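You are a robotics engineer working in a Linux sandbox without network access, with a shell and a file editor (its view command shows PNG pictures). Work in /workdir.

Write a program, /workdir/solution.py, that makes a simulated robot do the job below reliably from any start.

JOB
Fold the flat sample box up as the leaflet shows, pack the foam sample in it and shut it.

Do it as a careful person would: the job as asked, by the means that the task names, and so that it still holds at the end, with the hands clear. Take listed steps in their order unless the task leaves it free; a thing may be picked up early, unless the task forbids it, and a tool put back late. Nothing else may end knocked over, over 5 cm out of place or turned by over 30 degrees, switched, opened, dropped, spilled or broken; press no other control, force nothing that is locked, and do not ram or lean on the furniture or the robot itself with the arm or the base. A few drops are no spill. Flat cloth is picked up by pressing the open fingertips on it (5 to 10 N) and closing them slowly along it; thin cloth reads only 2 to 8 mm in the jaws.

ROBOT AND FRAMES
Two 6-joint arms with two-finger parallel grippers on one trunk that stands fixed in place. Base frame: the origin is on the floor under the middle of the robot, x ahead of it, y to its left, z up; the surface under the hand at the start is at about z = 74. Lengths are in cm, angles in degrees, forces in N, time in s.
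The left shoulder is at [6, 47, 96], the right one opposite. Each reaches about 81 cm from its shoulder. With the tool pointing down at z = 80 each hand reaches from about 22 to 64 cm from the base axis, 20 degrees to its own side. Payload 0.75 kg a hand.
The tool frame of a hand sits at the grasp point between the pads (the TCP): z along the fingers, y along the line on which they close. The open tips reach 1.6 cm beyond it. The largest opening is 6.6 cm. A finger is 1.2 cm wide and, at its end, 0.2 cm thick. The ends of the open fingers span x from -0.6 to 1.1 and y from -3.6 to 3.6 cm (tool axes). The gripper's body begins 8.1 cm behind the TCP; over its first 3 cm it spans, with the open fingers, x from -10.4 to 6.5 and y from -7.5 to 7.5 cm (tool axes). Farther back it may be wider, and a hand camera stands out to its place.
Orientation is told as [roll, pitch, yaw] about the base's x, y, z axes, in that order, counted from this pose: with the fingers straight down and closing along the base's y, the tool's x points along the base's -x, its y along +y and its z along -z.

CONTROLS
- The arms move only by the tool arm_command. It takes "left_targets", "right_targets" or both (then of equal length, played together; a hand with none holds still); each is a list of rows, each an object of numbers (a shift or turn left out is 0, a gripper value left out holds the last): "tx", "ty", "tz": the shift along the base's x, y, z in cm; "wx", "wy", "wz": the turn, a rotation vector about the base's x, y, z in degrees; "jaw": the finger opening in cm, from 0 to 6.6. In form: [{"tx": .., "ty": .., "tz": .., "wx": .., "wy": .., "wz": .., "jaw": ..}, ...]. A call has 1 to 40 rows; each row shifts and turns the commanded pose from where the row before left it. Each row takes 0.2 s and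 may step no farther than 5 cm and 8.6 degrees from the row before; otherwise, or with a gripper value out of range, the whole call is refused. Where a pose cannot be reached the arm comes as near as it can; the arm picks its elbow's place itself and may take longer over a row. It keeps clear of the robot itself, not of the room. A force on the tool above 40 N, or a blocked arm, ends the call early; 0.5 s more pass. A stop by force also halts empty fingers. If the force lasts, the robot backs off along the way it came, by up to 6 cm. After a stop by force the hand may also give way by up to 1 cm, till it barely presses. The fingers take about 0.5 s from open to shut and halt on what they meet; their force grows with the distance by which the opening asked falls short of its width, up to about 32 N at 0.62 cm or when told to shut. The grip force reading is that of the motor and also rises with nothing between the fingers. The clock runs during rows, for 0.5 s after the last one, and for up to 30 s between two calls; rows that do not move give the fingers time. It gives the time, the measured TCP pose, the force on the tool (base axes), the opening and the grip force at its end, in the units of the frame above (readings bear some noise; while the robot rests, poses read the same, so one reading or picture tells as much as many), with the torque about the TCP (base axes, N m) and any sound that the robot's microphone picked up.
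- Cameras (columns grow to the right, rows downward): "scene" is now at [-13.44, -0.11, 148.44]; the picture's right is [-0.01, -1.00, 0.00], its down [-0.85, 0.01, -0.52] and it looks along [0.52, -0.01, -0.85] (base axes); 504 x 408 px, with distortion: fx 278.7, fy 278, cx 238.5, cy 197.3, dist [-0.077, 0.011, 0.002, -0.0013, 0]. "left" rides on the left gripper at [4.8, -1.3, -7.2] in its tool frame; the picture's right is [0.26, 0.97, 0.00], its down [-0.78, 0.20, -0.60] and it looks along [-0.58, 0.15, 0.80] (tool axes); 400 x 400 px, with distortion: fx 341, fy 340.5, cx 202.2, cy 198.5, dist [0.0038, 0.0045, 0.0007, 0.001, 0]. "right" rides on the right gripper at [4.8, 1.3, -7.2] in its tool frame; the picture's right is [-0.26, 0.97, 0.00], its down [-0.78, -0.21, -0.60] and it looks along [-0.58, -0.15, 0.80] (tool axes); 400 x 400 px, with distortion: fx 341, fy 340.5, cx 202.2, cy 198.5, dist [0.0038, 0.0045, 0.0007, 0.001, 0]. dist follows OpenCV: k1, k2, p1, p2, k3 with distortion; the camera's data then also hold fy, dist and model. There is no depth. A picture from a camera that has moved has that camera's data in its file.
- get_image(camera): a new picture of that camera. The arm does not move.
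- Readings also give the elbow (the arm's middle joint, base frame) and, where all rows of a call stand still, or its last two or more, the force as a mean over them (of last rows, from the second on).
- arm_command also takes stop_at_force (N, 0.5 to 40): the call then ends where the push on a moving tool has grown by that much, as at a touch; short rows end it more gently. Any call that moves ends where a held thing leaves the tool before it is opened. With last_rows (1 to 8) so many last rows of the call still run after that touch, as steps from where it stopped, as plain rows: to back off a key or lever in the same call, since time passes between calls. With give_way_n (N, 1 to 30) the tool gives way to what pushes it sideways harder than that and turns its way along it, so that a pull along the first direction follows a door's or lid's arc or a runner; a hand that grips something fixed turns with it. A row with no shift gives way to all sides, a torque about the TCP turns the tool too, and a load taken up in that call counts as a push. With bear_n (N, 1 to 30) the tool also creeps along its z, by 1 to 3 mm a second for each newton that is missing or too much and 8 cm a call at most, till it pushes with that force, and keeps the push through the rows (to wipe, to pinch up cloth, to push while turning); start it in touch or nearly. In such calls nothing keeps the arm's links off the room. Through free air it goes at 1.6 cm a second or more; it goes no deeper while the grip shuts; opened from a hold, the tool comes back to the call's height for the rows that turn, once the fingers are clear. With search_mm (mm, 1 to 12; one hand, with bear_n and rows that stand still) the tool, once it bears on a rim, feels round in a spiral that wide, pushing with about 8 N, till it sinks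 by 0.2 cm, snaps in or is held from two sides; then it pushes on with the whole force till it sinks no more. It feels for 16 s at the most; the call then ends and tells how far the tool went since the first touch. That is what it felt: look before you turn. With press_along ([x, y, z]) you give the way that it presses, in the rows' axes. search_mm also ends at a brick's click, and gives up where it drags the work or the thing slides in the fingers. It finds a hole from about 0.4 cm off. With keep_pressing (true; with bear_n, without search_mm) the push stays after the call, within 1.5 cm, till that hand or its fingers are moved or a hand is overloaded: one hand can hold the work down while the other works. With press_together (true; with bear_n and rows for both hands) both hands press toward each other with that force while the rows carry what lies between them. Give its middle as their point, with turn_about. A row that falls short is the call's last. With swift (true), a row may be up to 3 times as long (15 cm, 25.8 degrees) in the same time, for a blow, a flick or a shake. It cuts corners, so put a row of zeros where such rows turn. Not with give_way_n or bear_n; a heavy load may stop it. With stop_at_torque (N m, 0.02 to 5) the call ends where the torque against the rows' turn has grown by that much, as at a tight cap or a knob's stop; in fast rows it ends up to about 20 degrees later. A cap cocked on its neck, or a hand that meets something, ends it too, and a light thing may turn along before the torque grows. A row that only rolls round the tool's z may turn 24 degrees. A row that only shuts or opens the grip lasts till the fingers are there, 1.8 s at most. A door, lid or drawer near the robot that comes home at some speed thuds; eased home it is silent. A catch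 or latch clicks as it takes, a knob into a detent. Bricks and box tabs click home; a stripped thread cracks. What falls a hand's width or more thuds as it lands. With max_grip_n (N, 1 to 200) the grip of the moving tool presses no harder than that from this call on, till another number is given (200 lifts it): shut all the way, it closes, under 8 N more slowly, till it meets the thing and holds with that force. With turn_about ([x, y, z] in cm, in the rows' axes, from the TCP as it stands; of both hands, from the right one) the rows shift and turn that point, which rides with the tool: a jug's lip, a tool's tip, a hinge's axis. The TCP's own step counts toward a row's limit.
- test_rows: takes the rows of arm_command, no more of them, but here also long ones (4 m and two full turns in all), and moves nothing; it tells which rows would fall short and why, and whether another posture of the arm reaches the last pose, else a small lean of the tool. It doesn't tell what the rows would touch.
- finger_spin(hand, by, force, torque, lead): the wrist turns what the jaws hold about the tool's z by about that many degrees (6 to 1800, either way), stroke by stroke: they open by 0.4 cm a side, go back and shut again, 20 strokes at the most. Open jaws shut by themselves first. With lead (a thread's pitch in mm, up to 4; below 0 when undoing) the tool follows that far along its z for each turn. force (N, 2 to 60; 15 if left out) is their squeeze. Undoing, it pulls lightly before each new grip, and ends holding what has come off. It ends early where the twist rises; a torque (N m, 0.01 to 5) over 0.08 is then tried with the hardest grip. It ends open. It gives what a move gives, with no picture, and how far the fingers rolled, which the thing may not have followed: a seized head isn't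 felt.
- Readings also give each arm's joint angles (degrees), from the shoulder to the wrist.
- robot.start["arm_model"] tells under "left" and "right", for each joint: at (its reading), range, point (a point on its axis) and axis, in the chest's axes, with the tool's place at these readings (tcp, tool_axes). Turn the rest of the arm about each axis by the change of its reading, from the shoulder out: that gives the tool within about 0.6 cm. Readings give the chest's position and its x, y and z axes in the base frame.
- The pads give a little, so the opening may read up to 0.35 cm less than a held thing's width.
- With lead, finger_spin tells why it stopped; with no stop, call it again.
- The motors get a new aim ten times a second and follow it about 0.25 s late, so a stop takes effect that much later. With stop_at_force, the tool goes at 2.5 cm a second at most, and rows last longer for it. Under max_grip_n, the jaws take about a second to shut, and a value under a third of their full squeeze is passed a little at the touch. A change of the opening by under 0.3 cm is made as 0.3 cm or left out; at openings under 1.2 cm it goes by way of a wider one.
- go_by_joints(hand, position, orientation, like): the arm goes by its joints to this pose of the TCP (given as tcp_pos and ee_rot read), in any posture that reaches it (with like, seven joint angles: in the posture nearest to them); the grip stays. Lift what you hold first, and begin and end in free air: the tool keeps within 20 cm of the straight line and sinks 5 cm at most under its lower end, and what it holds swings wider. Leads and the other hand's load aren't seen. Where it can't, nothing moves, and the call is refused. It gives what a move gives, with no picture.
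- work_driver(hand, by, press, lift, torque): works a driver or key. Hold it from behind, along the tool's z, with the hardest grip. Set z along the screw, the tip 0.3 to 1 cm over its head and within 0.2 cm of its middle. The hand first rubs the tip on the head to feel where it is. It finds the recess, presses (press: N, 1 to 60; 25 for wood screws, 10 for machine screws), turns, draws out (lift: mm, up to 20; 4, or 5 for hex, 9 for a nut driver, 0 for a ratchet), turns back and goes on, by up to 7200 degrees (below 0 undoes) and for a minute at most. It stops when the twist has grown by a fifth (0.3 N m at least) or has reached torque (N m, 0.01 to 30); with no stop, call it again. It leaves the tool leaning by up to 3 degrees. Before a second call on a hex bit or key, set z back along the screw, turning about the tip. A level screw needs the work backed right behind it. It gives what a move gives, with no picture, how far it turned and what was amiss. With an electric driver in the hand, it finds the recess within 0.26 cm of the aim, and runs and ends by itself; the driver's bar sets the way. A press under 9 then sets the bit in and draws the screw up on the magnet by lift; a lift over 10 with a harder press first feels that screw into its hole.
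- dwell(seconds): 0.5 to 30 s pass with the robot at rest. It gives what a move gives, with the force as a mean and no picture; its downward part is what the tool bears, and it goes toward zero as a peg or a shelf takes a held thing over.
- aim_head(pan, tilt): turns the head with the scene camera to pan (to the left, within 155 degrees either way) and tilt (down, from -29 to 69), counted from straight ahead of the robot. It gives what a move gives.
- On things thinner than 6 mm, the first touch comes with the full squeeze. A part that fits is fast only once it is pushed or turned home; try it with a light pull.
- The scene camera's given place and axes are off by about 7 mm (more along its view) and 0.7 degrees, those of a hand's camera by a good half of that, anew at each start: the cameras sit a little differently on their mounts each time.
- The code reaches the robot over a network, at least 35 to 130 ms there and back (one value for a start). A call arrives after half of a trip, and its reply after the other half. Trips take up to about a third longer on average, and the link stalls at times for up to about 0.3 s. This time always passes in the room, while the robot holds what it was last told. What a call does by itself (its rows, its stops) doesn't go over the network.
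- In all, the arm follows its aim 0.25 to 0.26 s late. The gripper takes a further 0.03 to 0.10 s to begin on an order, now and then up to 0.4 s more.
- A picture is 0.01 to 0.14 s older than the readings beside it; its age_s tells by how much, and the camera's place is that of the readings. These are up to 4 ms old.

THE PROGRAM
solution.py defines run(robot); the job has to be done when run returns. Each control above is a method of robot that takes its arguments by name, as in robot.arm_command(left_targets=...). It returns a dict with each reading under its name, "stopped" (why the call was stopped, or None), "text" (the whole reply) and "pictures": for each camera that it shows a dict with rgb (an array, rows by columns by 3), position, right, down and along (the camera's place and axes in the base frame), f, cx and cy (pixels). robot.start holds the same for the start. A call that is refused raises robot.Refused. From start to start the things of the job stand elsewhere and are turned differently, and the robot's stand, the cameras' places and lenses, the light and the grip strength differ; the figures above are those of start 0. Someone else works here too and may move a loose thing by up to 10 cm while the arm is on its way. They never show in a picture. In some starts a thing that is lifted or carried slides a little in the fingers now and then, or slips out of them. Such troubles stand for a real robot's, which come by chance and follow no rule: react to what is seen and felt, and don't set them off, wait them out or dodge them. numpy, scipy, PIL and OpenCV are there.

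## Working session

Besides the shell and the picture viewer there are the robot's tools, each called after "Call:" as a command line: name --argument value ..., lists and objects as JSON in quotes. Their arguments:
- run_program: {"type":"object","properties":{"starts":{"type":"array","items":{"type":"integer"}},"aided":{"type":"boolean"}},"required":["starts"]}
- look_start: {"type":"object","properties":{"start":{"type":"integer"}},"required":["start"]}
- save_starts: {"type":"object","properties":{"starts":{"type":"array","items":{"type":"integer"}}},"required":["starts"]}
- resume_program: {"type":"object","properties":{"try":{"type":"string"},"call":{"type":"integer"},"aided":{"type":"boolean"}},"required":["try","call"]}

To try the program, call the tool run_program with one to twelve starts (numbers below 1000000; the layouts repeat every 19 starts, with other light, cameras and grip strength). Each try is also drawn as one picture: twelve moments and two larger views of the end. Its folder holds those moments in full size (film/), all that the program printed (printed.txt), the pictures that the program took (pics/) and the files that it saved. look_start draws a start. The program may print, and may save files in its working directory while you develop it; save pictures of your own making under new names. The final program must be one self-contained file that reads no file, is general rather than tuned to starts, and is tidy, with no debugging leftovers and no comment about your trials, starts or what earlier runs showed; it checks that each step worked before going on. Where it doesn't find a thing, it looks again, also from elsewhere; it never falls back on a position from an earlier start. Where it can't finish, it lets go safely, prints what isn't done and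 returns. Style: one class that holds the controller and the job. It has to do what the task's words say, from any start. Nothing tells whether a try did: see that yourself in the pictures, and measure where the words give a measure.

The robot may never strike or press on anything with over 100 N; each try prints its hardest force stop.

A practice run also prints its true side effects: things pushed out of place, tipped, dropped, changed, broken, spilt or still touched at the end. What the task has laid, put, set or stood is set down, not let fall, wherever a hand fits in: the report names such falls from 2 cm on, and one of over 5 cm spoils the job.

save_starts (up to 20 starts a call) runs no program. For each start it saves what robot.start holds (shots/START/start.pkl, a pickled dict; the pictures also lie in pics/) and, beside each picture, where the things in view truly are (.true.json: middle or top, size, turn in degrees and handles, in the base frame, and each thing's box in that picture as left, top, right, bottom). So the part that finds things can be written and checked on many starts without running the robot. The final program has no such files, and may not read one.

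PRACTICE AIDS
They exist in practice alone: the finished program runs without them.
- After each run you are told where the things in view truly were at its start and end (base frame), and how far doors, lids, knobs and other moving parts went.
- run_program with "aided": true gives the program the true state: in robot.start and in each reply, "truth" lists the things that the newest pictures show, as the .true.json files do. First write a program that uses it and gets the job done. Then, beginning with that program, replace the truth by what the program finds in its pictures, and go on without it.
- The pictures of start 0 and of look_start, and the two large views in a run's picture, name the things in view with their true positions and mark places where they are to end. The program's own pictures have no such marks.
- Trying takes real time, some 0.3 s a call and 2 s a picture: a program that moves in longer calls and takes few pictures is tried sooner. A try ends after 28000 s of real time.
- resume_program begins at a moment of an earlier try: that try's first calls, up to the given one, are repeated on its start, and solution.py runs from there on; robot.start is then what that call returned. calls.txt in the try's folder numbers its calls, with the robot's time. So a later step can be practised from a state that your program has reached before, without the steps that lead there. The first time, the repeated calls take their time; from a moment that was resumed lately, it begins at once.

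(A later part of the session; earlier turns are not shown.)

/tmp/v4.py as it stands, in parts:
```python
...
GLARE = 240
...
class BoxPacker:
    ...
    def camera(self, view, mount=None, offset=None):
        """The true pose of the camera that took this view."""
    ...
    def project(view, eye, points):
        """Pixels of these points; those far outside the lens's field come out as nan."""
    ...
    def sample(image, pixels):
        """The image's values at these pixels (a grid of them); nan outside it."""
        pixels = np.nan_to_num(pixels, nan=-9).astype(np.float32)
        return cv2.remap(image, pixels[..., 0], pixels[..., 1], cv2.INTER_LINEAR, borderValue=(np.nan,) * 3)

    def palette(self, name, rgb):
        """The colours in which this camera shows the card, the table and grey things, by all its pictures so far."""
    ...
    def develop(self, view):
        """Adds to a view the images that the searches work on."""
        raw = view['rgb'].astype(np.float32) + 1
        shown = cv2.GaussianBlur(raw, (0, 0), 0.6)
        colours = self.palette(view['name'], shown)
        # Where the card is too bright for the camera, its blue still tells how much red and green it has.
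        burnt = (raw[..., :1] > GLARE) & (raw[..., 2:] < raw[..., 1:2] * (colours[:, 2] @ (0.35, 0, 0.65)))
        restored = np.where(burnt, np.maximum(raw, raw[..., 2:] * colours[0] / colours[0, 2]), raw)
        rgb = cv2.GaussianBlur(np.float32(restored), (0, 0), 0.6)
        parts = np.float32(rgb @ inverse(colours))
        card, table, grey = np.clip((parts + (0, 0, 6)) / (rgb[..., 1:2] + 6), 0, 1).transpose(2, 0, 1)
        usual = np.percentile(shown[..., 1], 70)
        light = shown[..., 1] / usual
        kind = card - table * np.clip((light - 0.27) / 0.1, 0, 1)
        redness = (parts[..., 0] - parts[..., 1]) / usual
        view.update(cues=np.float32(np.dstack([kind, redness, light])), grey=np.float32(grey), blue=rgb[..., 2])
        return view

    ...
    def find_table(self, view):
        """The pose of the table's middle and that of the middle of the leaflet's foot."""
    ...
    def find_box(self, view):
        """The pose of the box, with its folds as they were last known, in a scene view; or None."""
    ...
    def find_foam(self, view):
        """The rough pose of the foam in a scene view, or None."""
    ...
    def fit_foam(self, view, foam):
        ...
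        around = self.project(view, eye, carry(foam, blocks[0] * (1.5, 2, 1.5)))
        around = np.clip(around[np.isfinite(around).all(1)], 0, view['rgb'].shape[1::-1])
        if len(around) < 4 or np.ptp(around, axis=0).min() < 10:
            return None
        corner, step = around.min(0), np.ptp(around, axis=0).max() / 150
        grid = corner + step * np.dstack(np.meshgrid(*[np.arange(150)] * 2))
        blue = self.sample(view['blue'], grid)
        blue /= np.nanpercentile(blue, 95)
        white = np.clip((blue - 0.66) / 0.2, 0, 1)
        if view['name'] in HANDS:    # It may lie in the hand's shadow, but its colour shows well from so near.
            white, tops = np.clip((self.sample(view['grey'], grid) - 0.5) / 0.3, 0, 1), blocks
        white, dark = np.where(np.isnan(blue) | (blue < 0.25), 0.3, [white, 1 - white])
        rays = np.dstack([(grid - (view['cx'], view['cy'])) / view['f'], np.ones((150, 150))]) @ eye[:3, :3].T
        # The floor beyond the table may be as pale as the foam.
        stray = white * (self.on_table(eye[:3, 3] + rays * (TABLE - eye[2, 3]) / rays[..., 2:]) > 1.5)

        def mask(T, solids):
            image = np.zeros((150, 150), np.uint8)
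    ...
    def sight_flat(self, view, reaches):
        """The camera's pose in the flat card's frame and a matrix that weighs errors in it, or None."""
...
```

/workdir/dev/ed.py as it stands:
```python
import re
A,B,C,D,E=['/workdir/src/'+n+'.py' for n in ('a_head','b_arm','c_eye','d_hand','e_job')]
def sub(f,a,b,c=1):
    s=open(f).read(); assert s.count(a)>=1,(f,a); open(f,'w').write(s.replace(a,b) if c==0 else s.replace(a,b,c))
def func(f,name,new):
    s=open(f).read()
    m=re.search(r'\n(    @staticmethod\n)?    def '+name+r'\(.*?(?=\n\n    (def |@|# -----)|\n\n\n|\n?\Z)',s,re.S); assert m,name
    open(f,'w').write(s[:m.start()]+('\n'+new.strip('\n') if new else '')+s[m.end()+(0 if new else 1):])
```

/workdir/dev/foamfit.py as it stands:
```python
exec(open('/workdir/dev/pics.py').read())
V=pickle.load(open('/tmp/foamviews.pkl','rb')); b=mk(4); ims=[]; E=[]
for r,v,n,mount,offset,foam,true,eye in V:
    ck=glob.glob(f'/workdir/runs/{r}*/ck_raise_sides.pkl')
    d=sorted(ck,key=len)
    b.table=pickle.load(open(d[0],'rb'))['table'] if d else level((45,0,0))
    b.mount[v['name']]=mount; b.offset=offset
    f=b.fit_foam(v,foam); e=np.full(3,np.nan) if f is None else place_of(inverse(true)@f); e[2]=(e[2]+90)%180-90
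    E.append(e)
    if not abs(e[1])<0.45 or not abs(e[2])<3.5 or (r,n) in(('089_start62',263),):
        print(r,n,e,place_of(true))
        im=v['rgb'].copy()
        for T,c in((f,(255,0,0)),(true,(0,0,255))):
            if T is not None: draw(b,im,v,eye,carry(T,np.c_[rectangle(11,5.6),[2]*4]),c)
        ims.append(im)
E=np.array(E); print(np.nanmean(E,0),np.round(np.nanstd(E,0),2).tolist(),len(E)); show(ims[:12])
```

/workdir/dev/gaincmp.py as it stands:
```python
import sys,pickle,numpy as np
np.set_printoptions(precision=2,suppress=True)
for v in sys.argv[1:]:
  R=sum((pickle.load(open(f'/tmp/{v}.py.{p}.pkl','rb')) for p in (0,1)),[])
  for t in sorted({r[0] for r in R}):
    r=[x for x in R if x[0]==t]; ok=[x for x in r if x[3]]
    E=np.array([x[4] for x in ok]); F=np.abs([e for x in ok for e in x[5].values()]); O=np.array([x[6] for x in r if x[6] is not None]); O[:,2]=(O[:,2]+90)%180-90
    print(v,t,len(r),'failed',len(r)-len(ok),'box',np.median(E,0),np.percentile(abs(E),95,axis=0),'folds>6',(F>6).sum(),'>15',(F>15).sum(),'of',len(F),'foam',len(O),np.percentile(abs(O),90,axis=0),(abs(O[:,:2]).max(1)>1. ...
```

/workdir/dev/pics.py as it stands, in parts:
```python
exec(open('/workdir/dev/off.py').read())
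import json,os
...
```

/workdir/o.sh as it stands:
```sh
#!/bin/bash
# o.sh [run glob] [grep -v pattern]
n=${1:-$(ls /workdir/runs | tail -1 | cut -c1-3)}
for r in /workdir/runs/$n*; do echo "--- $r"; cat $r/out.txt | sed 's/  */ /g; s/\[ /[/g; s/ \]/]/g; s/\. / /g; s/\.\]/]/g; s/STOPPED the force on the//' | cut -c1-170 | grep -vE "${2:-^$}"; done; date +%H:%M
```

View /tmp/a.png

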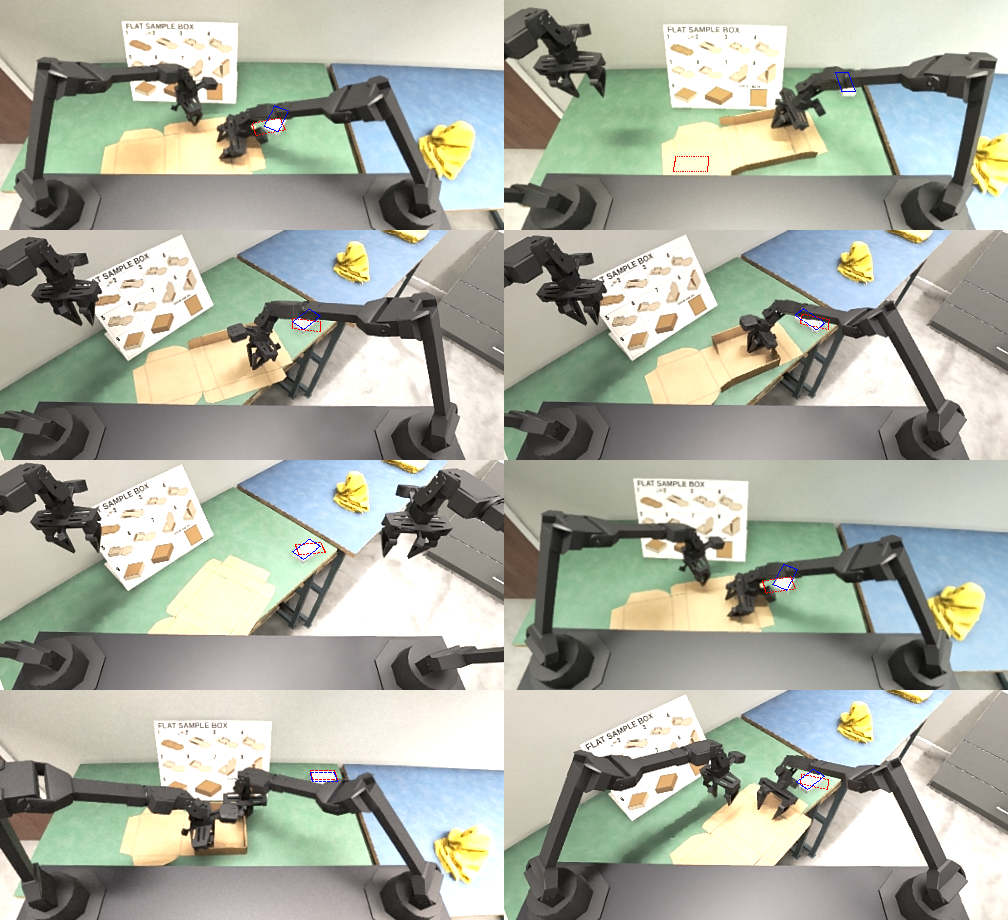

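```bash
cd /workdir && cat > /tmp/e3.py <<'E'
exec(open('/workdir/dev/ed.py').read())
sub(C,"""        # Where the card is too bright for the camera, its blue still tells how much red and green it has.
        burnt = (raw[..., :1] > GLARE) & (raw[..., 2:] < raw[..., 1:2] * (colours[:, 2] @ (0.35, 0, 0.65)))
        restored = np.where(burnt, np.maximum(raw, raw[..., 2:] * colours[0] / colours[0, 2]), raw)
""","""        # What is too bright for the camera is either card or white, and its blue tells which.
        yellowish = raw[..., 2:] < np.minimum(raw[..., 1:2] * (colours[:, 2] @ (0.35, 0, 0.65)), GLARE)
        hue = np.where(yellowish, colours[0], colours[2])
        restored = np.where(raw.max(2, keepdims=True) > GLARE, hue * (raw / hue).max(2, keepdims=True), raw)
""")
sub(C,"""        white = np.clip((blue - 0.66) / 0.2, 0, 1)
""","""        white = np.clip((blue - 0.66) / 0.2, 0, 1) * (np.abs(self.sample(view['cues'], grid)[..., 0]) < 0.75)
""")
E
python3 /tmp/e3.py; cat src/*.py > /tmp/v4.py
cat > /tmp/t4.py <<'E'
import sys,glob,os,json,pickle,numpy as np
from PIL import Image
np.set_printoptions(precision=2,suppress=True,linewidth=200)
def mod(f):
    g={}; exec(open(f).read(),g); return g
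M=[mod('/tmp/v3.py'),mod('/tmp/v4.py')]
def load(f):
    j=json.load(open(f[:-4]+'.json')); v={k:(np.array(x) if isinstance(x,list) else x) for k,x in j.items()}
    v['rgb']=np.array(Image.open(f).convert('RGB')); v['name']='scene'; return v
class R: start=pickle.load(open('/workdir/shots/4/start.pkl','rb'))
seen=set(); out=[]
for d in sorted(glob.glob('/workdir/runs/0[7-9]*_start*'))[::-1]:
    n=int(d.split('start')[-1]); fs=sorted(glob.glob(d+'/pics/*_scene.png'))
    if n in seen or len(fs)<4 or not os.path.basename(fs[1]).startswith('00'): continue
    seen.add(n)
    if n%2!=int(sys.argv[1]): continue
    row=[]
    for g in M:
        b=g['BoxPacker'](R); v=b.develop(load(fs[1])); col=b.palette('scene',np.float32(v['rgb'])+1)
        b.table,b.leaflet=b.find_table(v); b.box=None; b.box=b.find_box(v); ok=b.box is not None and b.sight_flat(v,(8,4,3,2)) is not None
        f=b.find_foam(v); P=g['place_of']; nan=np.full(3,np.nan)
        k=np.nan if f is None else b.sample(v['cues'],b.project(v,b.camera(v),(f[:3,3]+(0,0,2.5))[None,None]))[0,0,0]
        row.append((col,P(b.table),nan if b.leaflet is None else P(b.leaflet),P(b.box) if ok else nan,nan if f is None else P(f),k))
    out.append((n,row))
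pickle.dump(out,open(f'/tmp/t4.{sys.argv[1]}.pkl','wb'))
E
export OMP_NUM_THREADS=1 OPENBLAS_NUM_THREADS=1; time (python3 /tmp/t4.py 0 & python3 /tmp/t4.py 1; wait)
python3 - <<'E'
import pickle,numpy as np
np.set_printoptions(precision=2,suppress=True,linewidth=200)
R=sum((pickle.load(open(f'/tmp/t4.{p}.pkl','rb')) for p in (0,1)),[])
G=np.array([r[1][0][2] for n,r in R]); print(len(R),'grey range',G.min(0),G.max(0))
for i in (0,1): k=np.array([r[i][5] for n,r in R]); print('foam kind',np.nanmin(k),np.nanmax(k),np.isnan(k).sum())
for n,(a,b) in R:
    for i,name in enumerate(('colours','table','leaflet','box','foam')):
        d=a[i]-b[i]
        if i: d[2]=(d[2]+90)%180-90
        if not (abs(d)<(0.02 if i==0 else (0.6,0.6,3.1))).all(): print(n,name,a[i].ravel(),b[i].ravel())
E
```

```text
73 grey range [0.92 1.   0.9 ] [1.08 1.   1.09]
foam kind -0.1755094 0.22101286 0
foam kind -0.07287778 0.21920809 0
56 colours [1.09 1.   0.82 0.85 1.   0.84 1.03 1.   0.97] [1.12 1.   0.79 0.83 1.   0.83 1.03 1.   0.97]
48 colours [1.14 1.   0.78 0.83 1.   0.83 1.04 1.   0.98] [1.18 1.   0.76 0.82 1.   0.82 1.04 1.   0.98]
12 colours [1.12 1.   0.79 0.83 1.   0.81 1.03 1.   0.95] [1.16 1.   0.74 0.81 1.   0.8  1.03 1.   0.96]
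12 table [42.  21.5 -1. ] [42.  23.5 -1. ]
275 colours [1.17 1.   0.72 0.81 1.   0.78 1.04 1.   0.93] [1.2  1.   0.7  0.8  1.   0.77 1.04 1.   0.94]
real	1m59.405s
user	3m38.939s
sys	0m0.651s
```

```bash
cd /workdir && python3 - <<'E'
import pickle,numpy as np
np.set_printoptions(precision=1,suppress=True,linewidth=200)
R=sum((pickle.load(open(f'/tmp/t4.{p}.pkl','rb')) for p in (0,1)),[])
for n,(a,b) in R:
    if n%19==12: print(n,a[1],b[1],b[3])
E
export OMP_NUM_THREADS=1 OPENBLAS_NUM_THREADS=1; (python3 dev/gain.py /tmp/v4.py 0 0 250 280 & python3 dev/gain.py /tmp/v4.py 1 0 250 280; wait); python3 dev/gaincmp.py v3 v4; python3 dev/foamfit.py; cat mk.sh o2.sh
```

```text
202 [42.5 21.   0.5] [42.5 21.   0.5] [30.  13.5 -9. ]
50 [44.  22.   0.5] [44.  22.   0.5] [31. 13. -9.]
12 [42.  21.5 -1. ] [42.  23.5 -1. ] [29.5 13.5 -9. ]
259 [47. 23. -1.] [47. 23. -1.] [33. 13. -9.]
221 [43.5 21.5 -1. ] [43.5 21.5 -1. ] [31.  12.5 -9. ]
69 [44.5 23.5 -1. ] [44.5 23.5 -1. ] [31.5 13.5 -9. ]
31 [44.  20.5  0.5] [44.  20.5  0.5] [30.5 13.  -9. ]
v3 0 140 failed 0 box [-0.46  0.02 -0.3 ] [0.6 0.6 0.9] folds>6 8 >15 4 of 307 foam 105 [0.97 0.9  1.12] 0
v4 0 140 failed 0 box [-0.46  0.02 -0.3 ] [0.6 0.6 0.9] folds>6 8 >15 4 of 307 foam 106 [0.97 0.9  1.12] 1
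v4 250 140 failed 0 box [-0.45  0.   -0.3 ] [0.59 0.6  0.86] folds>6 1 >15 1 of 307 foam 107 [0.86 0.75 3.25] 3
v4 280 140 failed 1 box [-0.47  0.01 -0.39] [0.61 0.61 0.98] folds>6 7 >15 3 of 307 foam 114 [0.9  0.65 3.93] 9
082_start12 45 [-0.2  0.7  0.7] [ 33.2 -11.8 -87. ]
082_start12 112 [-0.2  0.7  0.4] [ 55.3 -26.3 -90. ]
083_start31 44 [-0.1  0.8  0.7] [ 33.2 -11.8 -87. ]
083_start31 103 [-0.2  0.8 -0.6] [ 55.  -23.1 -89. ]
084_start39 45 [-0.8  0.6  1. ] [ 46. -14. -79.]
084_start39 396 [-0.3  0.5  0.2] [ 58.6 -26.8 -91. ]
084_start50 44 [-0.2  0.8  0.7] [ 33.2 -11.8 -87. ]
084_start50 115 [-0.1  0.7  0. ] [ 55.2 -23.6 -90. ]
085_start40 81 [-0.7 -0.5 -0.8] [ 43.5 -16.6 -27. ]
085_start42 71 [-0.9  0.6 -0.9] [ 36.8 -24.4  47. ]
085_start42 423 [ 0.4  0.8 -1.1] [ 35.9 -40.9 135. ]
085_start45 332 [-0.6 -0.7  0.2] [ 58.7 -26.7 179. ]
085_start48 335 [-0.7 -0.6  1.1] [  59.8  -26.8 -180. ]
086_start40 74 [-0.6 -0.5 -0.8] [ 43.5 -16.6 -27. ]
086_start42 78 [-0.9  0.5 -0.9] [ 36.8 -24.4  47. ]
086_start46 271 [0.3 0.3 4.7] [ 59.1 -26.2 134. ]
086_start55 346 [ 0.2 -0.6  0.6] [ 31.9 -38.5 134. ]
086_start56 82 [nan nan nan] [ 54.4 -20.4 104. ]
086_start58 335 [nan nan nan] [ 57.3 -22.3 -90. ]
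086_start58 361 [-0.1  0.5  2.2] [ 55.6 -20.7 -90. ]
086_start69 44 [-0.2  0.7  0.4] [ 33.2 -11.8 -87. ]
086_start69 97 [ 0.1  0.8 -0.4] [ 55.2 -23.4 -90. ]
089_start21 114 [-0.6 -0.5 -0.8] [ 43.5 -16.6 -27. ]
089_start62 263 [-0.2 -0.6 -2.6] [59.6 -5.8 45. ]
[-0.1  0.  -0.2] [0.48, 0.36, 0.91] 98
#!/bin/bash
# mk.sh [checkpoint paths under runs, without .pkl, comma separated] [experiment]
cd /workdir; R=""
if [ -n "$1" ] && [ "$1" != "-" ]; then for c in ${1//,/ }; do R="$R'$(ls /workdir/runs/$c.pkl)',"; done; fi
(cat src/[a-y]_*.py; echo "RESUME=[$R]"; cat dev/harness.py; if [ -n "$2" ]; then cat dev/$2.py; fi) > solution.py
python3 -m py_compile solution.py
#!/bin/bash
# o2.sh run glob: only the looks with free folds, and the events
./o.sh "$1" '^ #[0-9]+ look [0-9]+/[0-9]+ \[[^]]*\]( err\[[^]]*\])?( [a-z]+=-?0\(-?[0-9]+\))*$|^  ?to |arranged|^ foam' | sed -E 's/ err\[[^]]*\]//; s/ cpu=[0-9]+//' | awk '{k=$1$2} k!=p||$2!="look"{print} {p=k}' | cut -c1-130
```

```bash
cd /workdir && cat > /tmp/e4.py <<'E'
exec(open('/workdir/dev/ed.py').read())
sub(C,""" * (np.abs(self.sample(view['cues'], grid)[..., 0]) < 0.75)""","")
E
python3 /tmp/e4.py; cat src/*.py > /tmp/v4.py
export OMP_NUM_THREADS=1 OPENBLAS_NUM_THREADS=1; (python3 dev/gain.py /tmp/v4.py 0 0 280 & python3 dev/gain.py /tmp/v4.py 1 0 280; wait); python3 dev/gaincmp.py v4; python3 dev/foamfit.py | grep -E 'nan|^\['; sed "s#/workdir/src/#/tmp/src_v3/#" dev/off.py > /tmp/off3.py; sed "s#/workdir/dev/off.py#/tmp/off3.py#" dev/pics.py > /tmp/pics3.py; sed "s#/workdir/dev/pics.py#/tmp/pics3.py#" dev/foamfit.py > /tmp/ff3.py; echo v3; python3 /tmp/ff3.py | grep -E 'nan|^\['; diff /tmp/v3.py /tmp/v4.py; ./mk.sh -
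```

```text
v4 0 140 failed 0 box [-0.46  0.02 -0.3 ] [0.6 0.6 0.9] folds>6 8 >15 4 of 307 foam 105 [0.97 0.9  1.12] 0
v4 280 140 failed 1 box [-0.47  0.01 -0.39] [0.61 0.61 0.98] folds>6 7 >15 3 of 307 foam 108 [0.75 0.78 3.4 ] 6
086_start56 82 [nan nan nan] [ 54.4 -20.4 104. ]
086_start58 335 [nan nan nan] [ 57.3 -22.3 -90. ]
[-0.1  0.  -0.2] [0.48, 0.36, 0.91] 98
v3
086_start56 82 [nan nan nan] [ 54.4 -20.4 104. ]
086_start58 335 [nan nan nan] [ 57.3 -22.3 -90. ]
[-0.1  0.  -0.2] [0.48, 0.36, 0.91] 98
38a39,40
> # From this value on, a pixel's colour may be cut off.
> GLARE = 240
560a563
>         smooth = smooth[smooth.max(1) < GLARE]
578,579c581,588
<         rgb = cv2.GaussianBlur(view['rgb'].astype(np.float32), (0, 0), 0.6) + 1
<         colours = self.palette(view['name'], rgb)
---
>         raw = view['rgb'].astype(np.float32) + 1
>         shown = cv2.GaussianBlur(raw, (0, 0), 0.6)
>         colours = self.palette(view['name'], shown)
>         # What is too bright for the camera is either card or white, and its blue tells which.
>         yellowish = raw[..., 2:] < np.minimum(raw[..., 1:2] * (colours[:, 2] @ (0.35, 0, 0.65)), GLARE)
>         hue = np.where(yellowish, colours[0], colours[2])
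>         restored = np.where(raw.max(2, keepdims=True) > GLARE, hue * (raw / hue).max(2, keepdims=True), raw)
>         rgb = cv2.GaussianBlur(np.float32(restored), (0, 0), 0.6)
582c591,592
<         light = rgb[..., 1] / np.percentile(rgb[..., 1], 70)
---
>         usual = np.percentile(shown[..., 1], 70)
>         light = shown[..., 1] / usual
584c594
<         redness = (parts[..., 0] - parts[..., 1]) / np.percentile(rgb[..., 1], 70)
---
>         redness = (parts[..., 0] - parts[..., 1]) / usual
1148,1153c1158,1160
<     def look(self, free=None, hand=None):
<         """Looks where the box is and how the free folds (name: range) stand, and gives the scene view.
< 
<         A poor fit is tried again from other guesses.
<         """
<         free, box, fold, fits = free or {}, self.box, self.fold, []
---
>     def fit_box(self, views, free):
>         """Fits the box to these views, from several guesses if need be. Gives the first view, or None if none fits."""
>         box, fold, fits = self.box, self.fold, []
1156,1169c1163,1178
<         for _ in range(2):
<             views = [self.snap(camera) for camera in ('scene', hand) if camera]
<             for guess in guesses:
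<                 self.box, self.fold = box, {**fold, **guess}
<                 good, bad = self.track(views, free)
<                 if good > 60 and bad < 0.35 * good:
<                     fits.append((good - 2 * bad - 15 * bool(guess), -len(fits), self.box, self.fold))
<                     if bad < 0.12 * good:
<                         break
<             if fits:
<                 self.box, self.fold = max(fits)[2:]
<                 return views[0]
<         self.box, self.fold = box, fold
<         raise Stuck('the box does not look as it should')
---
>         for guess in guesses:
>             self.box, self.fold = box, {**fold, **guess}
>             good, bad = self.track(views, free)
>             if good > 60 and bad < 0.35 * good:
>                 fits.append((good - 2 * bad - 15 * bool(guess), -len(fits), self.box, self.fold))
>                 if bad < 0.12 * good:
>                     break
>         self.box, self.fold = max(fits)[2:] if fits else (box, fold)
>         return views[0] if fits else None
> 
>     def look(self, free=None, hand=None):
>         """Looks where the box is and how the free folds (name: range) stand, and gives the scene view."""
>         view = self.search(lambda scene: self.fit_box([scene, self.snap(hand)] if hand else [scene], free or {}))
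>         if view is None:
>             raise Stuck('the box does not look as it should')
>         return view
```

Call:
run_program --starts '[275,12,273]' --aided true

```text
start 275: the program ran to its end; ended at 1112 s after 469 calls; force stops 0; side effects: none; picture: runs/093_start275/film.png
truly, at the start (base frame, cm): flat sample box middle [35.4, 13.5, 74.1], turned 2.0 degrees; foam sample middle [39.8, -20.0, 75.7], turned -135.0 degrees; flat sample box inside top [35.4, 13.6, 74.2], turned 2.0 degrees; flat sample box inner wall middle [36.0, -3.7, 74.1], turned to -0.0 degrees (shut 90.0, open 0.0); flat sample box wall top middle [35.9, -0.9, 74.1], turned to -0.0 degrees (shut 90.0, open 0.0); flat sample box back wall middle [35.0, 25.1, 74.1], turned to -0.0 degrees (shut 90.0, open 0.0); flat sample box front wall middle [35.8, 2.0, 74.1], turned to -0.0 degrees (shut 90.0, open 0.0); flat sample box left front ear middle [23.6, 1.5, 74.1], turned to -0.0 degrees (shut 90.0, open 0.0); flat sample box right back ear middle [47.2, 25.4, 74.1], turned to 0.0 degrees (shut 90.0, open 0.0); flat sample box left back ear middle [22.9, 24.6, 74.1], turned to 0.0 degrees (shut 90.0, open 0.0); flat sample box lid middle [34.7, 36.3, 74.1], turned to 0.0 degrees (shut 90.0, open 0.0); flat sample box right side middle [47.6, 13.9, 74.1], turned to 0.0 degrees (shut 90.0, open 0.0); flat sample box left side middle [23.2, 13.1, 74.1], turned to 0.0 degrees (shut 90.0, open 0.0); flat sample box right front ear middle [48.0, 2.3, 74.1], turned to -0.0 degrees (shut 90.0, open 0.0); flat sample box right lid wing middle [46.0, 37.0, 74.1], turned to 0.0 degrees (shut 90.0, open 0.0); flat sample box left lid wing middle [23.3, 36.3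, 74.1], turned to 0.0 degrees (shut 90.0, open 0.0)
truly, at the end (base frame, cm): flat sample box middle [37.8, 5.5, 74.1], turned 15.0 degrees; flat sample box lid middle [37.7, 6.0, 79.0], turned to 94.1 degrees (shut 90.0, open 0.0); leaflet for the sample box middle [64.5, 18.9, 87.3], turned -87.0 degrees
truly, parts that move: flat sample box inner wall turns from 90 (shut) to 0 (open) degrees: -0 at the start, -0 to 106.9 on the way, 86.8 at the end; flat sample box wall top turns from 90 (shut) to 0 (open) degrees: -0 at the start, -0 to 102.1 on the way, 92.4 at the end; flat sample box back wall turns from 90 (shut) to 0 (open) degrees: -0 at the start, -7.7 to 90.5 on the way, 87.8 at the end; flat sample box front wall turns from 90 (shut) to 0 (open) degrees: -0 at the start, -0 to 90.5 on the way, 89.5 at the end; flat sample box left front ear turns from 90 (shut) to 0 (open) degrees: -0 at the start, -17.8 to 157.7 on the way, 89.6 at the end; flat sample box right back ear turns from 90 (shut) to 0 (open) degrees: 0 at the start, -13.8 to 155.1 on the way, 89.5 at the end; flat sample box left back ear turns from 90 (shut) to 0 (open) degrees: 0 at the start, -17.7 to 156.8 on the way, 89.5 at the end; flat sample box lid turns from 90 (shut) to 0 (open) degrees: 0 at the start, -5.7 to 94.1 on the way, 94.1 at the end
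The box is folded, packed and shut.

start 12: the program ran to its end; ended at 1247 s after 566 calls; force stops 0; side effects: none; picture: runs/093_start12/film.png
truly, at the start (base frame, cm): flat sample box middle [29.6, 12.5, 74.1], turned -10.0 degrees; foam sample middle [33.2, -11.8, 75.8], turned -87.0 degrees; flat sample box inside top [29.6, 12.6, 74.2], turned -10.0 degrees; flat sample box right lid wing middle [44.8, 33.3, 74.1], turned to 0.0 degrees (shut 90.0, open 0.0); flat sample box lid middle [33.6, 34.9, 74.1], turned to 0.0 degrees (shut 90.0, open 0.0); flat sample box right back ear middle [43.6, 21.7, 74.1], turned to 0.0 degrees (shut 90.0, open 0.0); flat sample box back wall middle [31.6, 23.9, 74.1], turned to -0.0 degrees (shut 90.0, open 0.0); flat sample box lid flap middle [35.5, 45.6, 74.1], turned to 0.0 degrees (shut 90.0, open 0.0); flat sample box inner wall middle [26.6, -4.4, 74.1], turned to -0.0 degrees (shut 90.0, open 0.0); leaflet for the sample box middle [60.9, 13.1, 87.3], turned -88.0 degrees; flat sample box wall top middle [27.1, -1.7, 74.1], turned to -0.0 degrees (shut 90.0, open 0.0); flat sample box front wall middle [27.6, 1.1, 74.1], turned to -0.0 degrees (shut 90.0, open 0.0); flat sample box right front ear middle [39.5, -1.1, 74.1], turned to -0.0 degrees (shut 90.0, open 0.0); flat sample box left lid wing middle [22.5, 37.3, 74.1], turned to 0.0 degrees (shut 90.0, open 0.0); flat sample box right side middle [41.6, 10.4, 74.1], turned to 0.0 degrees (shut 90.0, open 0.0)
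truly, at the end (base frame, cm): flat sample box middle [35.8, 1.7, 74.1], turned 4.0 degrees; foam sample middle [36.5, 2.3, 75.9], turned -176.0 degrees; flat sample box inside top [35.8, 1.8, 74.2], turned 4.0 degrees; flat sample box back wall middle [35.2, 10.7, 76.7], turned to 87.8 degrees (shut 90.0, open 0.0); flat sample box right back ear middle [42.0, 10.9, 76.7], turned to 89.5 degrees (shut 90.0, open 0.0); flat sample box wall top middle [36.4, -7.1, 79.3], turned to 91.4 degrees (shut 90.0, open 0.0); flat sample box left front ear middle [29.8, -7.5, 76.7], turned to 89.6 degrees (shut 90.0, open 0.0); yellow t-shirt middle [25.9, -73.9, 77.5], its own corners (two of the hem, then the upper outer ends) [[17.9, -73.4, 74.2], [25.6, -71.5, 74.1], [27.7, -83.9, 74.1], [19.9, -66.7, 74.3]], the middle of its top edge [35.2, -79.1, 74.2], 18% lying open; flat sample box front wall middle [36.5, -7.3, 76.7], turned to 89.5 degrees (shut 90.0, open 0.0); flat sample box inner wall middle [36.4, -6.8, 76.7], turned to 87.8 degrees (shut 90.0, open 0.0)
truly, parts that move: flat sample box right lid wing turns from 90 (shut) to 0 (open) degrees: 0 at the start, -0.3 to 155.3 on the way, 90.6 at the end; flat sample box lid turns from 90 (shut) to 0 (open) degrees: 0 at the start, -5.1 to 94.2 on the way, 94.2 at the end; flat sample box right back ear turns from 90 (shut) to 0 (open) degrees: 0 at the start, -17.3 to 155.5 on the way, 89.5 at the end; flat sample box back wall turns from 90 (shut) to 0 (open) degrees: -0 at the start, -3.1 to 90.5 on the way, 87.8 at the end; flat sample box lid flap turns from 90 (shut) to 0 (open) degrees: 0 at the start, -19.2 to 119.1 on the way, 91.9 at the end; flat sample box inner wall turns from 90 (shut) to 0 (open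) degrees: -0 at the start, -0 to 107.1 on the way, 87.8 at the end; flat sample box wall top turns from 90 (shut) to 0 (open) degrees: -0 at the start, -0 to 98.1 on the way, 91.4 at the end; flat sample box front wall turns from 90 (shut) to 0 (open) degrees: -0 at the start, -0 to 90.5 on the way, 89.5 at the end
The box is folded, packed and shut.

start 273: the program ran to its end; ended at 1195 s after 511 calls; force stops 0; side effects: none; picture: runs/093_start273/film.png
truly, at the start (base frame, cm): flat sample box middle [34.3, 19.0, 74.1], turned 17.0 degrees; foam sample middle [37.7, -7.3, 75.7], turned -173.0 degrees; flat sample box inside top [34.2, 19.1, 74.2], turned 17.0 degrees; flat sample box right back ear middle [42.5, 33.6, 74.1], turned to 0.0 degrees (shut 90.0, open 0.0); flat sample box inner wall middle [39.3, 2.6, 74.1], turned to -0.0 degrees (shut 90.0, open 0.0); flat sample box wall top middle [38.5, 5.2, 74.1], turned to -0.0 degrees (shut 90.0, open 0.0); leaflet for the sample box middle [65.1, 32.9, 87.3], turned -83.0 degrees; flat sample box right lid wing middle [38.3, 44.5, 74.1], turned to 0.0 degrees (shut 90.0, open 0.0); flat sample box front wall middle [37.7, 7.9, 74.1], turned to -0.0 degrees (shut 90.0, open 0.0); flat sample box back wall middle [30.9, 30.1, 74.1], turned to -0.0 degrees (shut 90.0, open 0.0); flat sample box left front ear middle [26.0, 4.3, 74.1], turned to -0.0 degrees (shut 90.0, open 0.0); flat sample box right side middle [45.9, 22.6, 74.1], turned to 0.0 degrees (shut 90.0, open 0.0); flat sample box lid middle [27.6, 40.8, 74.1], turned to 0.0 degrees (shut 90.0, open 0.0); flat sample box right front ear middle [49.3, 11.4, 74.1], turned to -0.0 degrees (shut 90.0, open 0.0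); flat sample box left side middle [22.6, 15.4, 74.1], turned to 0.0 degrees (shut 90.0, open 0.0); flat sample box lid flap middle [24.4, 51.1, 74.1], turned to 0.0 degrees (shut 90.0, open 0.0)
truly, at the end (base frame, cm): flat sample box middle [32.2, -4.6, 74.1], turned 1.0 degrees; flat sample box wall top middle [32.4, -13.4, 79.3], turned to 94.8 degrees (shut 90.0, open 0.0); flat sample box front wall middle [32.4, -13.6, 76.7], turned to 89.5 degrees (shut 90.0, open 0.0); flat sample box inner wall middle [32.4, -13.1, 76.7], turned to 84.4 degrees (shut 90.0, open 0.0); yellow t-shirt middle [30.9, -68.9, 77.5], its own corners (two of the hem, then the upper outer ends) [[22.9, -68.4, 74.2], [30.6, -66.5, 74.1], [32.7, -78.9, 74.1], [24.9, -61.7, 74.3]], the middle of its top edge [40.2, -74.1, 74.2], 18% lying open; flat sample box right front ear middle [39.1, -13.2, 76.7], turned to 89.6 degrees (shut 90.0, open 0.0); leaflet for the sample box middle [65.1, 32.9, 87.3], turned -83.0 degrees; flat sample box lid middle [32.2, -4.0, 79.0], turned to 94.2 degrees (shut 90.0, open 0.0); flat sample box back wall middle [32.0, 4.5, 76.7], turned to 87.8 degrees (shut 90.0, open 0.0)
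truly, parts that move: flat sample box right back ear turns from 90 (shut) to 0 (open) degrees: 0 at the start, -3.3 to 156.5 on the way, 89.1 at the end; flat sample box inner wall turns from 90 (shut) to 0 (open) degrees: -0 at the start, -0 to 107.1 on the way, 84.4 at the end; flat sample box wall top turns from 90 (shut) to 0 (open) degrees: -0 at the start, -0 to 102.6 on the way, 94.8 at the end; flat sample box right lid wing turns from 90 (shut) to 0 (open) degrees: 0 at the start, 0 to 152.3 on the way, 89.1 at the end; flat sample box front wall turns from 90 (shut) to 0 (open) degrees: -0 at the start, -0.1 to 90.6 on the way, 89.5 at the end; flat sample box back wall turns from 90 (shut) to 0 (open) degrees: -0 at the start, -3.1 to 90.4 on the way, 87.8 at the end; flat sample box left front ear turns from 90 (shut) to 0 (open) degrees: -0 at the start, -30.9 to 155.6 on the way, 89.6 at the end; flat sample box right side turns from 90 (shut) to 0 (open) degrees: 0 at the start, 0 to 145.2 on the way, 89.7 at the end
While raising the sides: the far side does not come up.
While bending the back wall, wings and flap: the left hand has no room.
The box is folded, packed and shut.
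```

```bash
cd /workdir; cat src/*.py > solution.py; cp solution.py /tmp/final_v4.py; cp -r src /tmp/src_v4; ./o2.sh '093_start273' | cut -c1-150 | head -90; ./o2.sh '093_start275' | tail -32
```

```text
--- /workdir/runs/093_start273
== get_ready call 0 t=0
 sightings [7, 7] cost 0 [-0 -0 0.3 -2 0.4 -0.9] [0 -0 -0.3 2.3 -1.6 1.9] table [47.5 26 3.5] leaflet [55.5 33 7.5]
== raise_sides call 42 t=117
 carry foam [37.8 -6.7 7.9]
 #81 look 142/9 [33.6 19.4 19.6] fs=2(0)
 #91 look 140/8 [33.1 19.2 21.6] fs=2(0)
 #100 look 134/10 [32.3 18.7 25.1] fs=2(0)
 LET GO <run_path>.Stuck: the far side does not come up
== raise_sides2 call 104 t=219
 #105 look 163/5 [32.4 18.7 25.1] fs=1(0)
 drag to [36.2 2.5 25.1]
 #116 look 187/4 [35.9 2.5 25.1] fs=2
 #133 look 154/11 [35.6 2.5 25.9] fs=17(15)
 #141 look 286/5 [35.6 2.4 25.9] fs=78 ffe=-0 fbe=3(-0)
 drag to [37.5 3 11]
 #153 look 336/4 [37.9 3.3 11.5] fs=78 ffe=-0 fbe=4(-0)
 #175 look 351/6 [38.7 3.5 11.7] fs=77 ffe=-1 fbe=3(-0) ns=13 nw=7(10)
 drag to [35 -7 0]
 #187 look 304/7 [35.4 -7.3 -0.2] fs=77 ffe=-1(-1) fbe=3 ns=22(16) nw=7(10)
 #205 look 304/9 [35.3 -7.1 -0.3] fs=84 ffe=-3(-3) fbe=0 ns=25(16) nw=6(10)
 drag to [41.2 1.5 9]
 #208 look 287/16 [35.3 -7.1 -0.3] ns=25(16)
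 #218 look 375/7 [41.7 1.4 9.3] fs=84 ffe=-2 fbe=1(-3) ns=13 nw=7(10)
 #236 look 435/3 [41.8 1.5 9.5] fs=85 ffe=-2 fbe=1(-3) ns=87 nfe=-10(-13) nbe=-12(-13) nw=6(10)
== fold_ears call 236 t=533
 #237 look 435/3 [41.8 1.5 9.4] ffe=-1 fbe=2(-3) nfe=-10(-13) nbe=-13(-13)
 #258 look 418/1 [41.9 1.7 9.6] ffe=-1 fbe=87 nfe=-11(-13) nbe=-13(-13)
 drag to [36.2 0 0]
 #269 look 427/2 [36.4 -0 0.1] ffe=0(-3) fbe=89 nfe=-10(-13) nbe=-12(-13)
 #293 look 444/1 [36.3 0.1 -0.4] ffe=87(87) fbe=89 nfe=90(88) nbe=-12(-13)
 #309 look 455/3 [36.4 0.4 -0.6] ffe=87 fbe=88(88) nfe=91(88) nbe=92(89)
== fold_front call 309 t=730
 #310 look 455/2 [36.3 0.4 -0.7] front=5(0) inner=-6(-0)
 #311 look 456/2 [36.3 0.4 -0.8] ffe=87 fbe=88(88) nfe=91(88) nbe=93(89)
 #330 look 330/9 [36.2 0.7 0.3] front=44(44) inner=-1(1)
 #343 look 263/21 [36.3 0.7 1] top=90(74) inner=90(106)
 #351 heard click, click
 #356 look 455/2 [36.2 0.6 1] front=89(90) inner=88(88)
== prepare_lid call 356 t=819
 #357 look 454/2 [36.2 0.6 1.3] back=4(-0) lid=-4(0) fw=0(1) nw=-4(10)
 drag to [30 1.8 -8]
 #359 look 421/7 [36.2 0.6 1.3] nw=-4(10)
 #369 look 324/3 [29.8 1.6 -8] back=5(-0) lid=-5(0) fw=-1(1) nw=4(10)
 #370 look 322/2 [29.8 1.5 -8] fbe=86(88) nbe=88(88)
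 #395 look 253/26 [29.8 1.7 -7.9] back=30(26) lid=26(30) fw=-1 nw=7(10)
 LET GO <run_path>.Stuck: the left hand has no room
== prepare_lid2 call 398 t=918
 #399 look 329/13 [29.7 1.7 -8.3] back=30(26) lid=26(30) fw=-2(1) nw=8(10)
 drag to [36.2 1.5 11]
 #409 look 427/6 [36.2 1.6 11.8] back=28(26) lid=27(30) fw=1(1) nw=8(10)
 drag to [33.1 -3.8 0]
 #421 look 437/9 [32.7 -3.8 0.1] back=29(25) lid=26(30) fw=1(1) nw=8(10)
 #436 look 383/8 [32.7 -3.6 1.6] back=26(26) lid=30(30) fw=88(89) nw=8(10)
 #448 look 410/14 [32.6 -3.5 1.8] back=28(27) lid=30(31) fw=89(89) nw=94(92)
 #458 look 447/5 [32.6 -3.5 1.6] back=5(8) lid=26(23) flap=65(66) fw=88(89) nw=94(91)
 #462 look 594/0 [32.6 -3.5 1.5] back=4(8) lid=28(23) flap=62(66) fw=87(89) nw=94(91)
== pack_foam call 462 t=1077
 #463 look 593/0 [32.6 -3.5 1.5] back=4(8) lid=28(23)
 carry foam [58.5 -26 -0.8]
 #479 look 594/0 [32.6 -3.5 1.6] back=4(8) lid=28(23)
== shut_lid call 479 t=1114
 #480 look 593/0 [32.6 -3.5 1.5] back=4(8) lid=28(23) flap=62(66)
 #491 look 438/15 [32.9 -3.3 1.7] back=80(79) lid=37(38) flap=60(66)
 #493 look 225/14 [32.9 -3.3 2.2] back=89 lid=64(62) flap=56(66)
 #503 look 204/2 [32.7 -3.7 2.5] back=87 lid=86(85) flap=88
 #511 look 359/0 [32.4 -4.1 1.8] back=86(88) lid=97(94) flap=77
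end 511 1195.2
#511 final [32.2 -4.5 1.3] front=90 top=95 inner=84 back=88 lid=94 ffe=90
14:26
 #277 look 407/2 [38.2 1.5 10.9] ffe=88 fbe=90 nfe=89(88) nbe=88
 #292 look 311/4 [37.9 1 10.7] front=47(44) inner=-2(1)
 #302 look 259/9 [38.1 1.1 11.4] top=90(74) inner=90(107)
 #309 heard click, click
 #315 look 405/3 [38.1 1.1 10.9] front=89(90) inner=89(87)
== prepare_lid call 315 t=743
 #316 look 412/2 [38.1 1.1 11.1] back=3(-0) lid=-4(0) fw=0(1) nw=14(13)
 #317 look 412/2 [38.1 1.1 11.1] fbe=90 nbe=88
 #343 look 360/39 [38.2 1.1 11.4] back=32(30) lid=30(32) fw=-3(0) nw=11(13)
 #348 look 403/26 [38.1 1.3 11.6] back=34(30) lid=27(32) fw=-3(0) nw=10(13)
 drag to [31.9 -7 0]
 #357 look 388/23 [31.7 -7 -1.9] back=34 lid=26(31) fw=-3(0) nw=11(13)
 drag to [37.5 5.2 15]
 #368 look 424/10 [37.5 5.6 14.9] back=30(27) lid=28(30) fw=0(0) nw=11(13)
 #385 look 392/19 [38 5.7 15.2] back=26(26) lid=29(31) fw=89(90) nw=9(13)
 #396 look 377/31 [38.6 5.8 16.6] back=28(29) lid=34(32) fw=89(90) nw=90(89)
 #401 look 554/6 [37.7 6 14.8] back=28(27) lid=31(31) fw=91(90) nw=91(89)
 #417 look 458/9 [37.7 6 14.9] back=4(7) lid=25(22) flap=63(66) fw=88(90) nw=91(89)
 #422 look 576/0 [37.7 6.1 14.7] back=2(7) lid=27(22) flap=62(66) fw=88(90) nw=91(89)
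== pack_foam call 422 t=1003
 #423 look 579/0 [37.7 6.1 14.7] back=3(7) lid=27(22)
 carry foam [29.1 -37.9 90]
 #440 look 575/0 [37.7 6.1 14.7] back=3(7) lid=27(22)
== shut_lid call 440 t=1039
 #441 look 575/0 [37.7 6.1 14.7] back=3(7) lid=27(22) flap=62(66)
 #451 look 378/7 [37.8 6.1 14.4] back=89(88) lid=39(38) flap=59(66)
 #453 look 204/19 [37.8 6.1 14.4] back=89(90) lid=69(67) flap=59(66)
 #462 look 233/2 [37.9 5.5 14.4] back=86(87) lid=88(86) flap=72(92)
 #469 look 353/0 [37.8 5.3 14.8] back=86(88) lid=97(94) flap=88
end 469 1112.0
#469 final back=88 lid=94 fbe=90 fw=90 nbe=90
14:26
```

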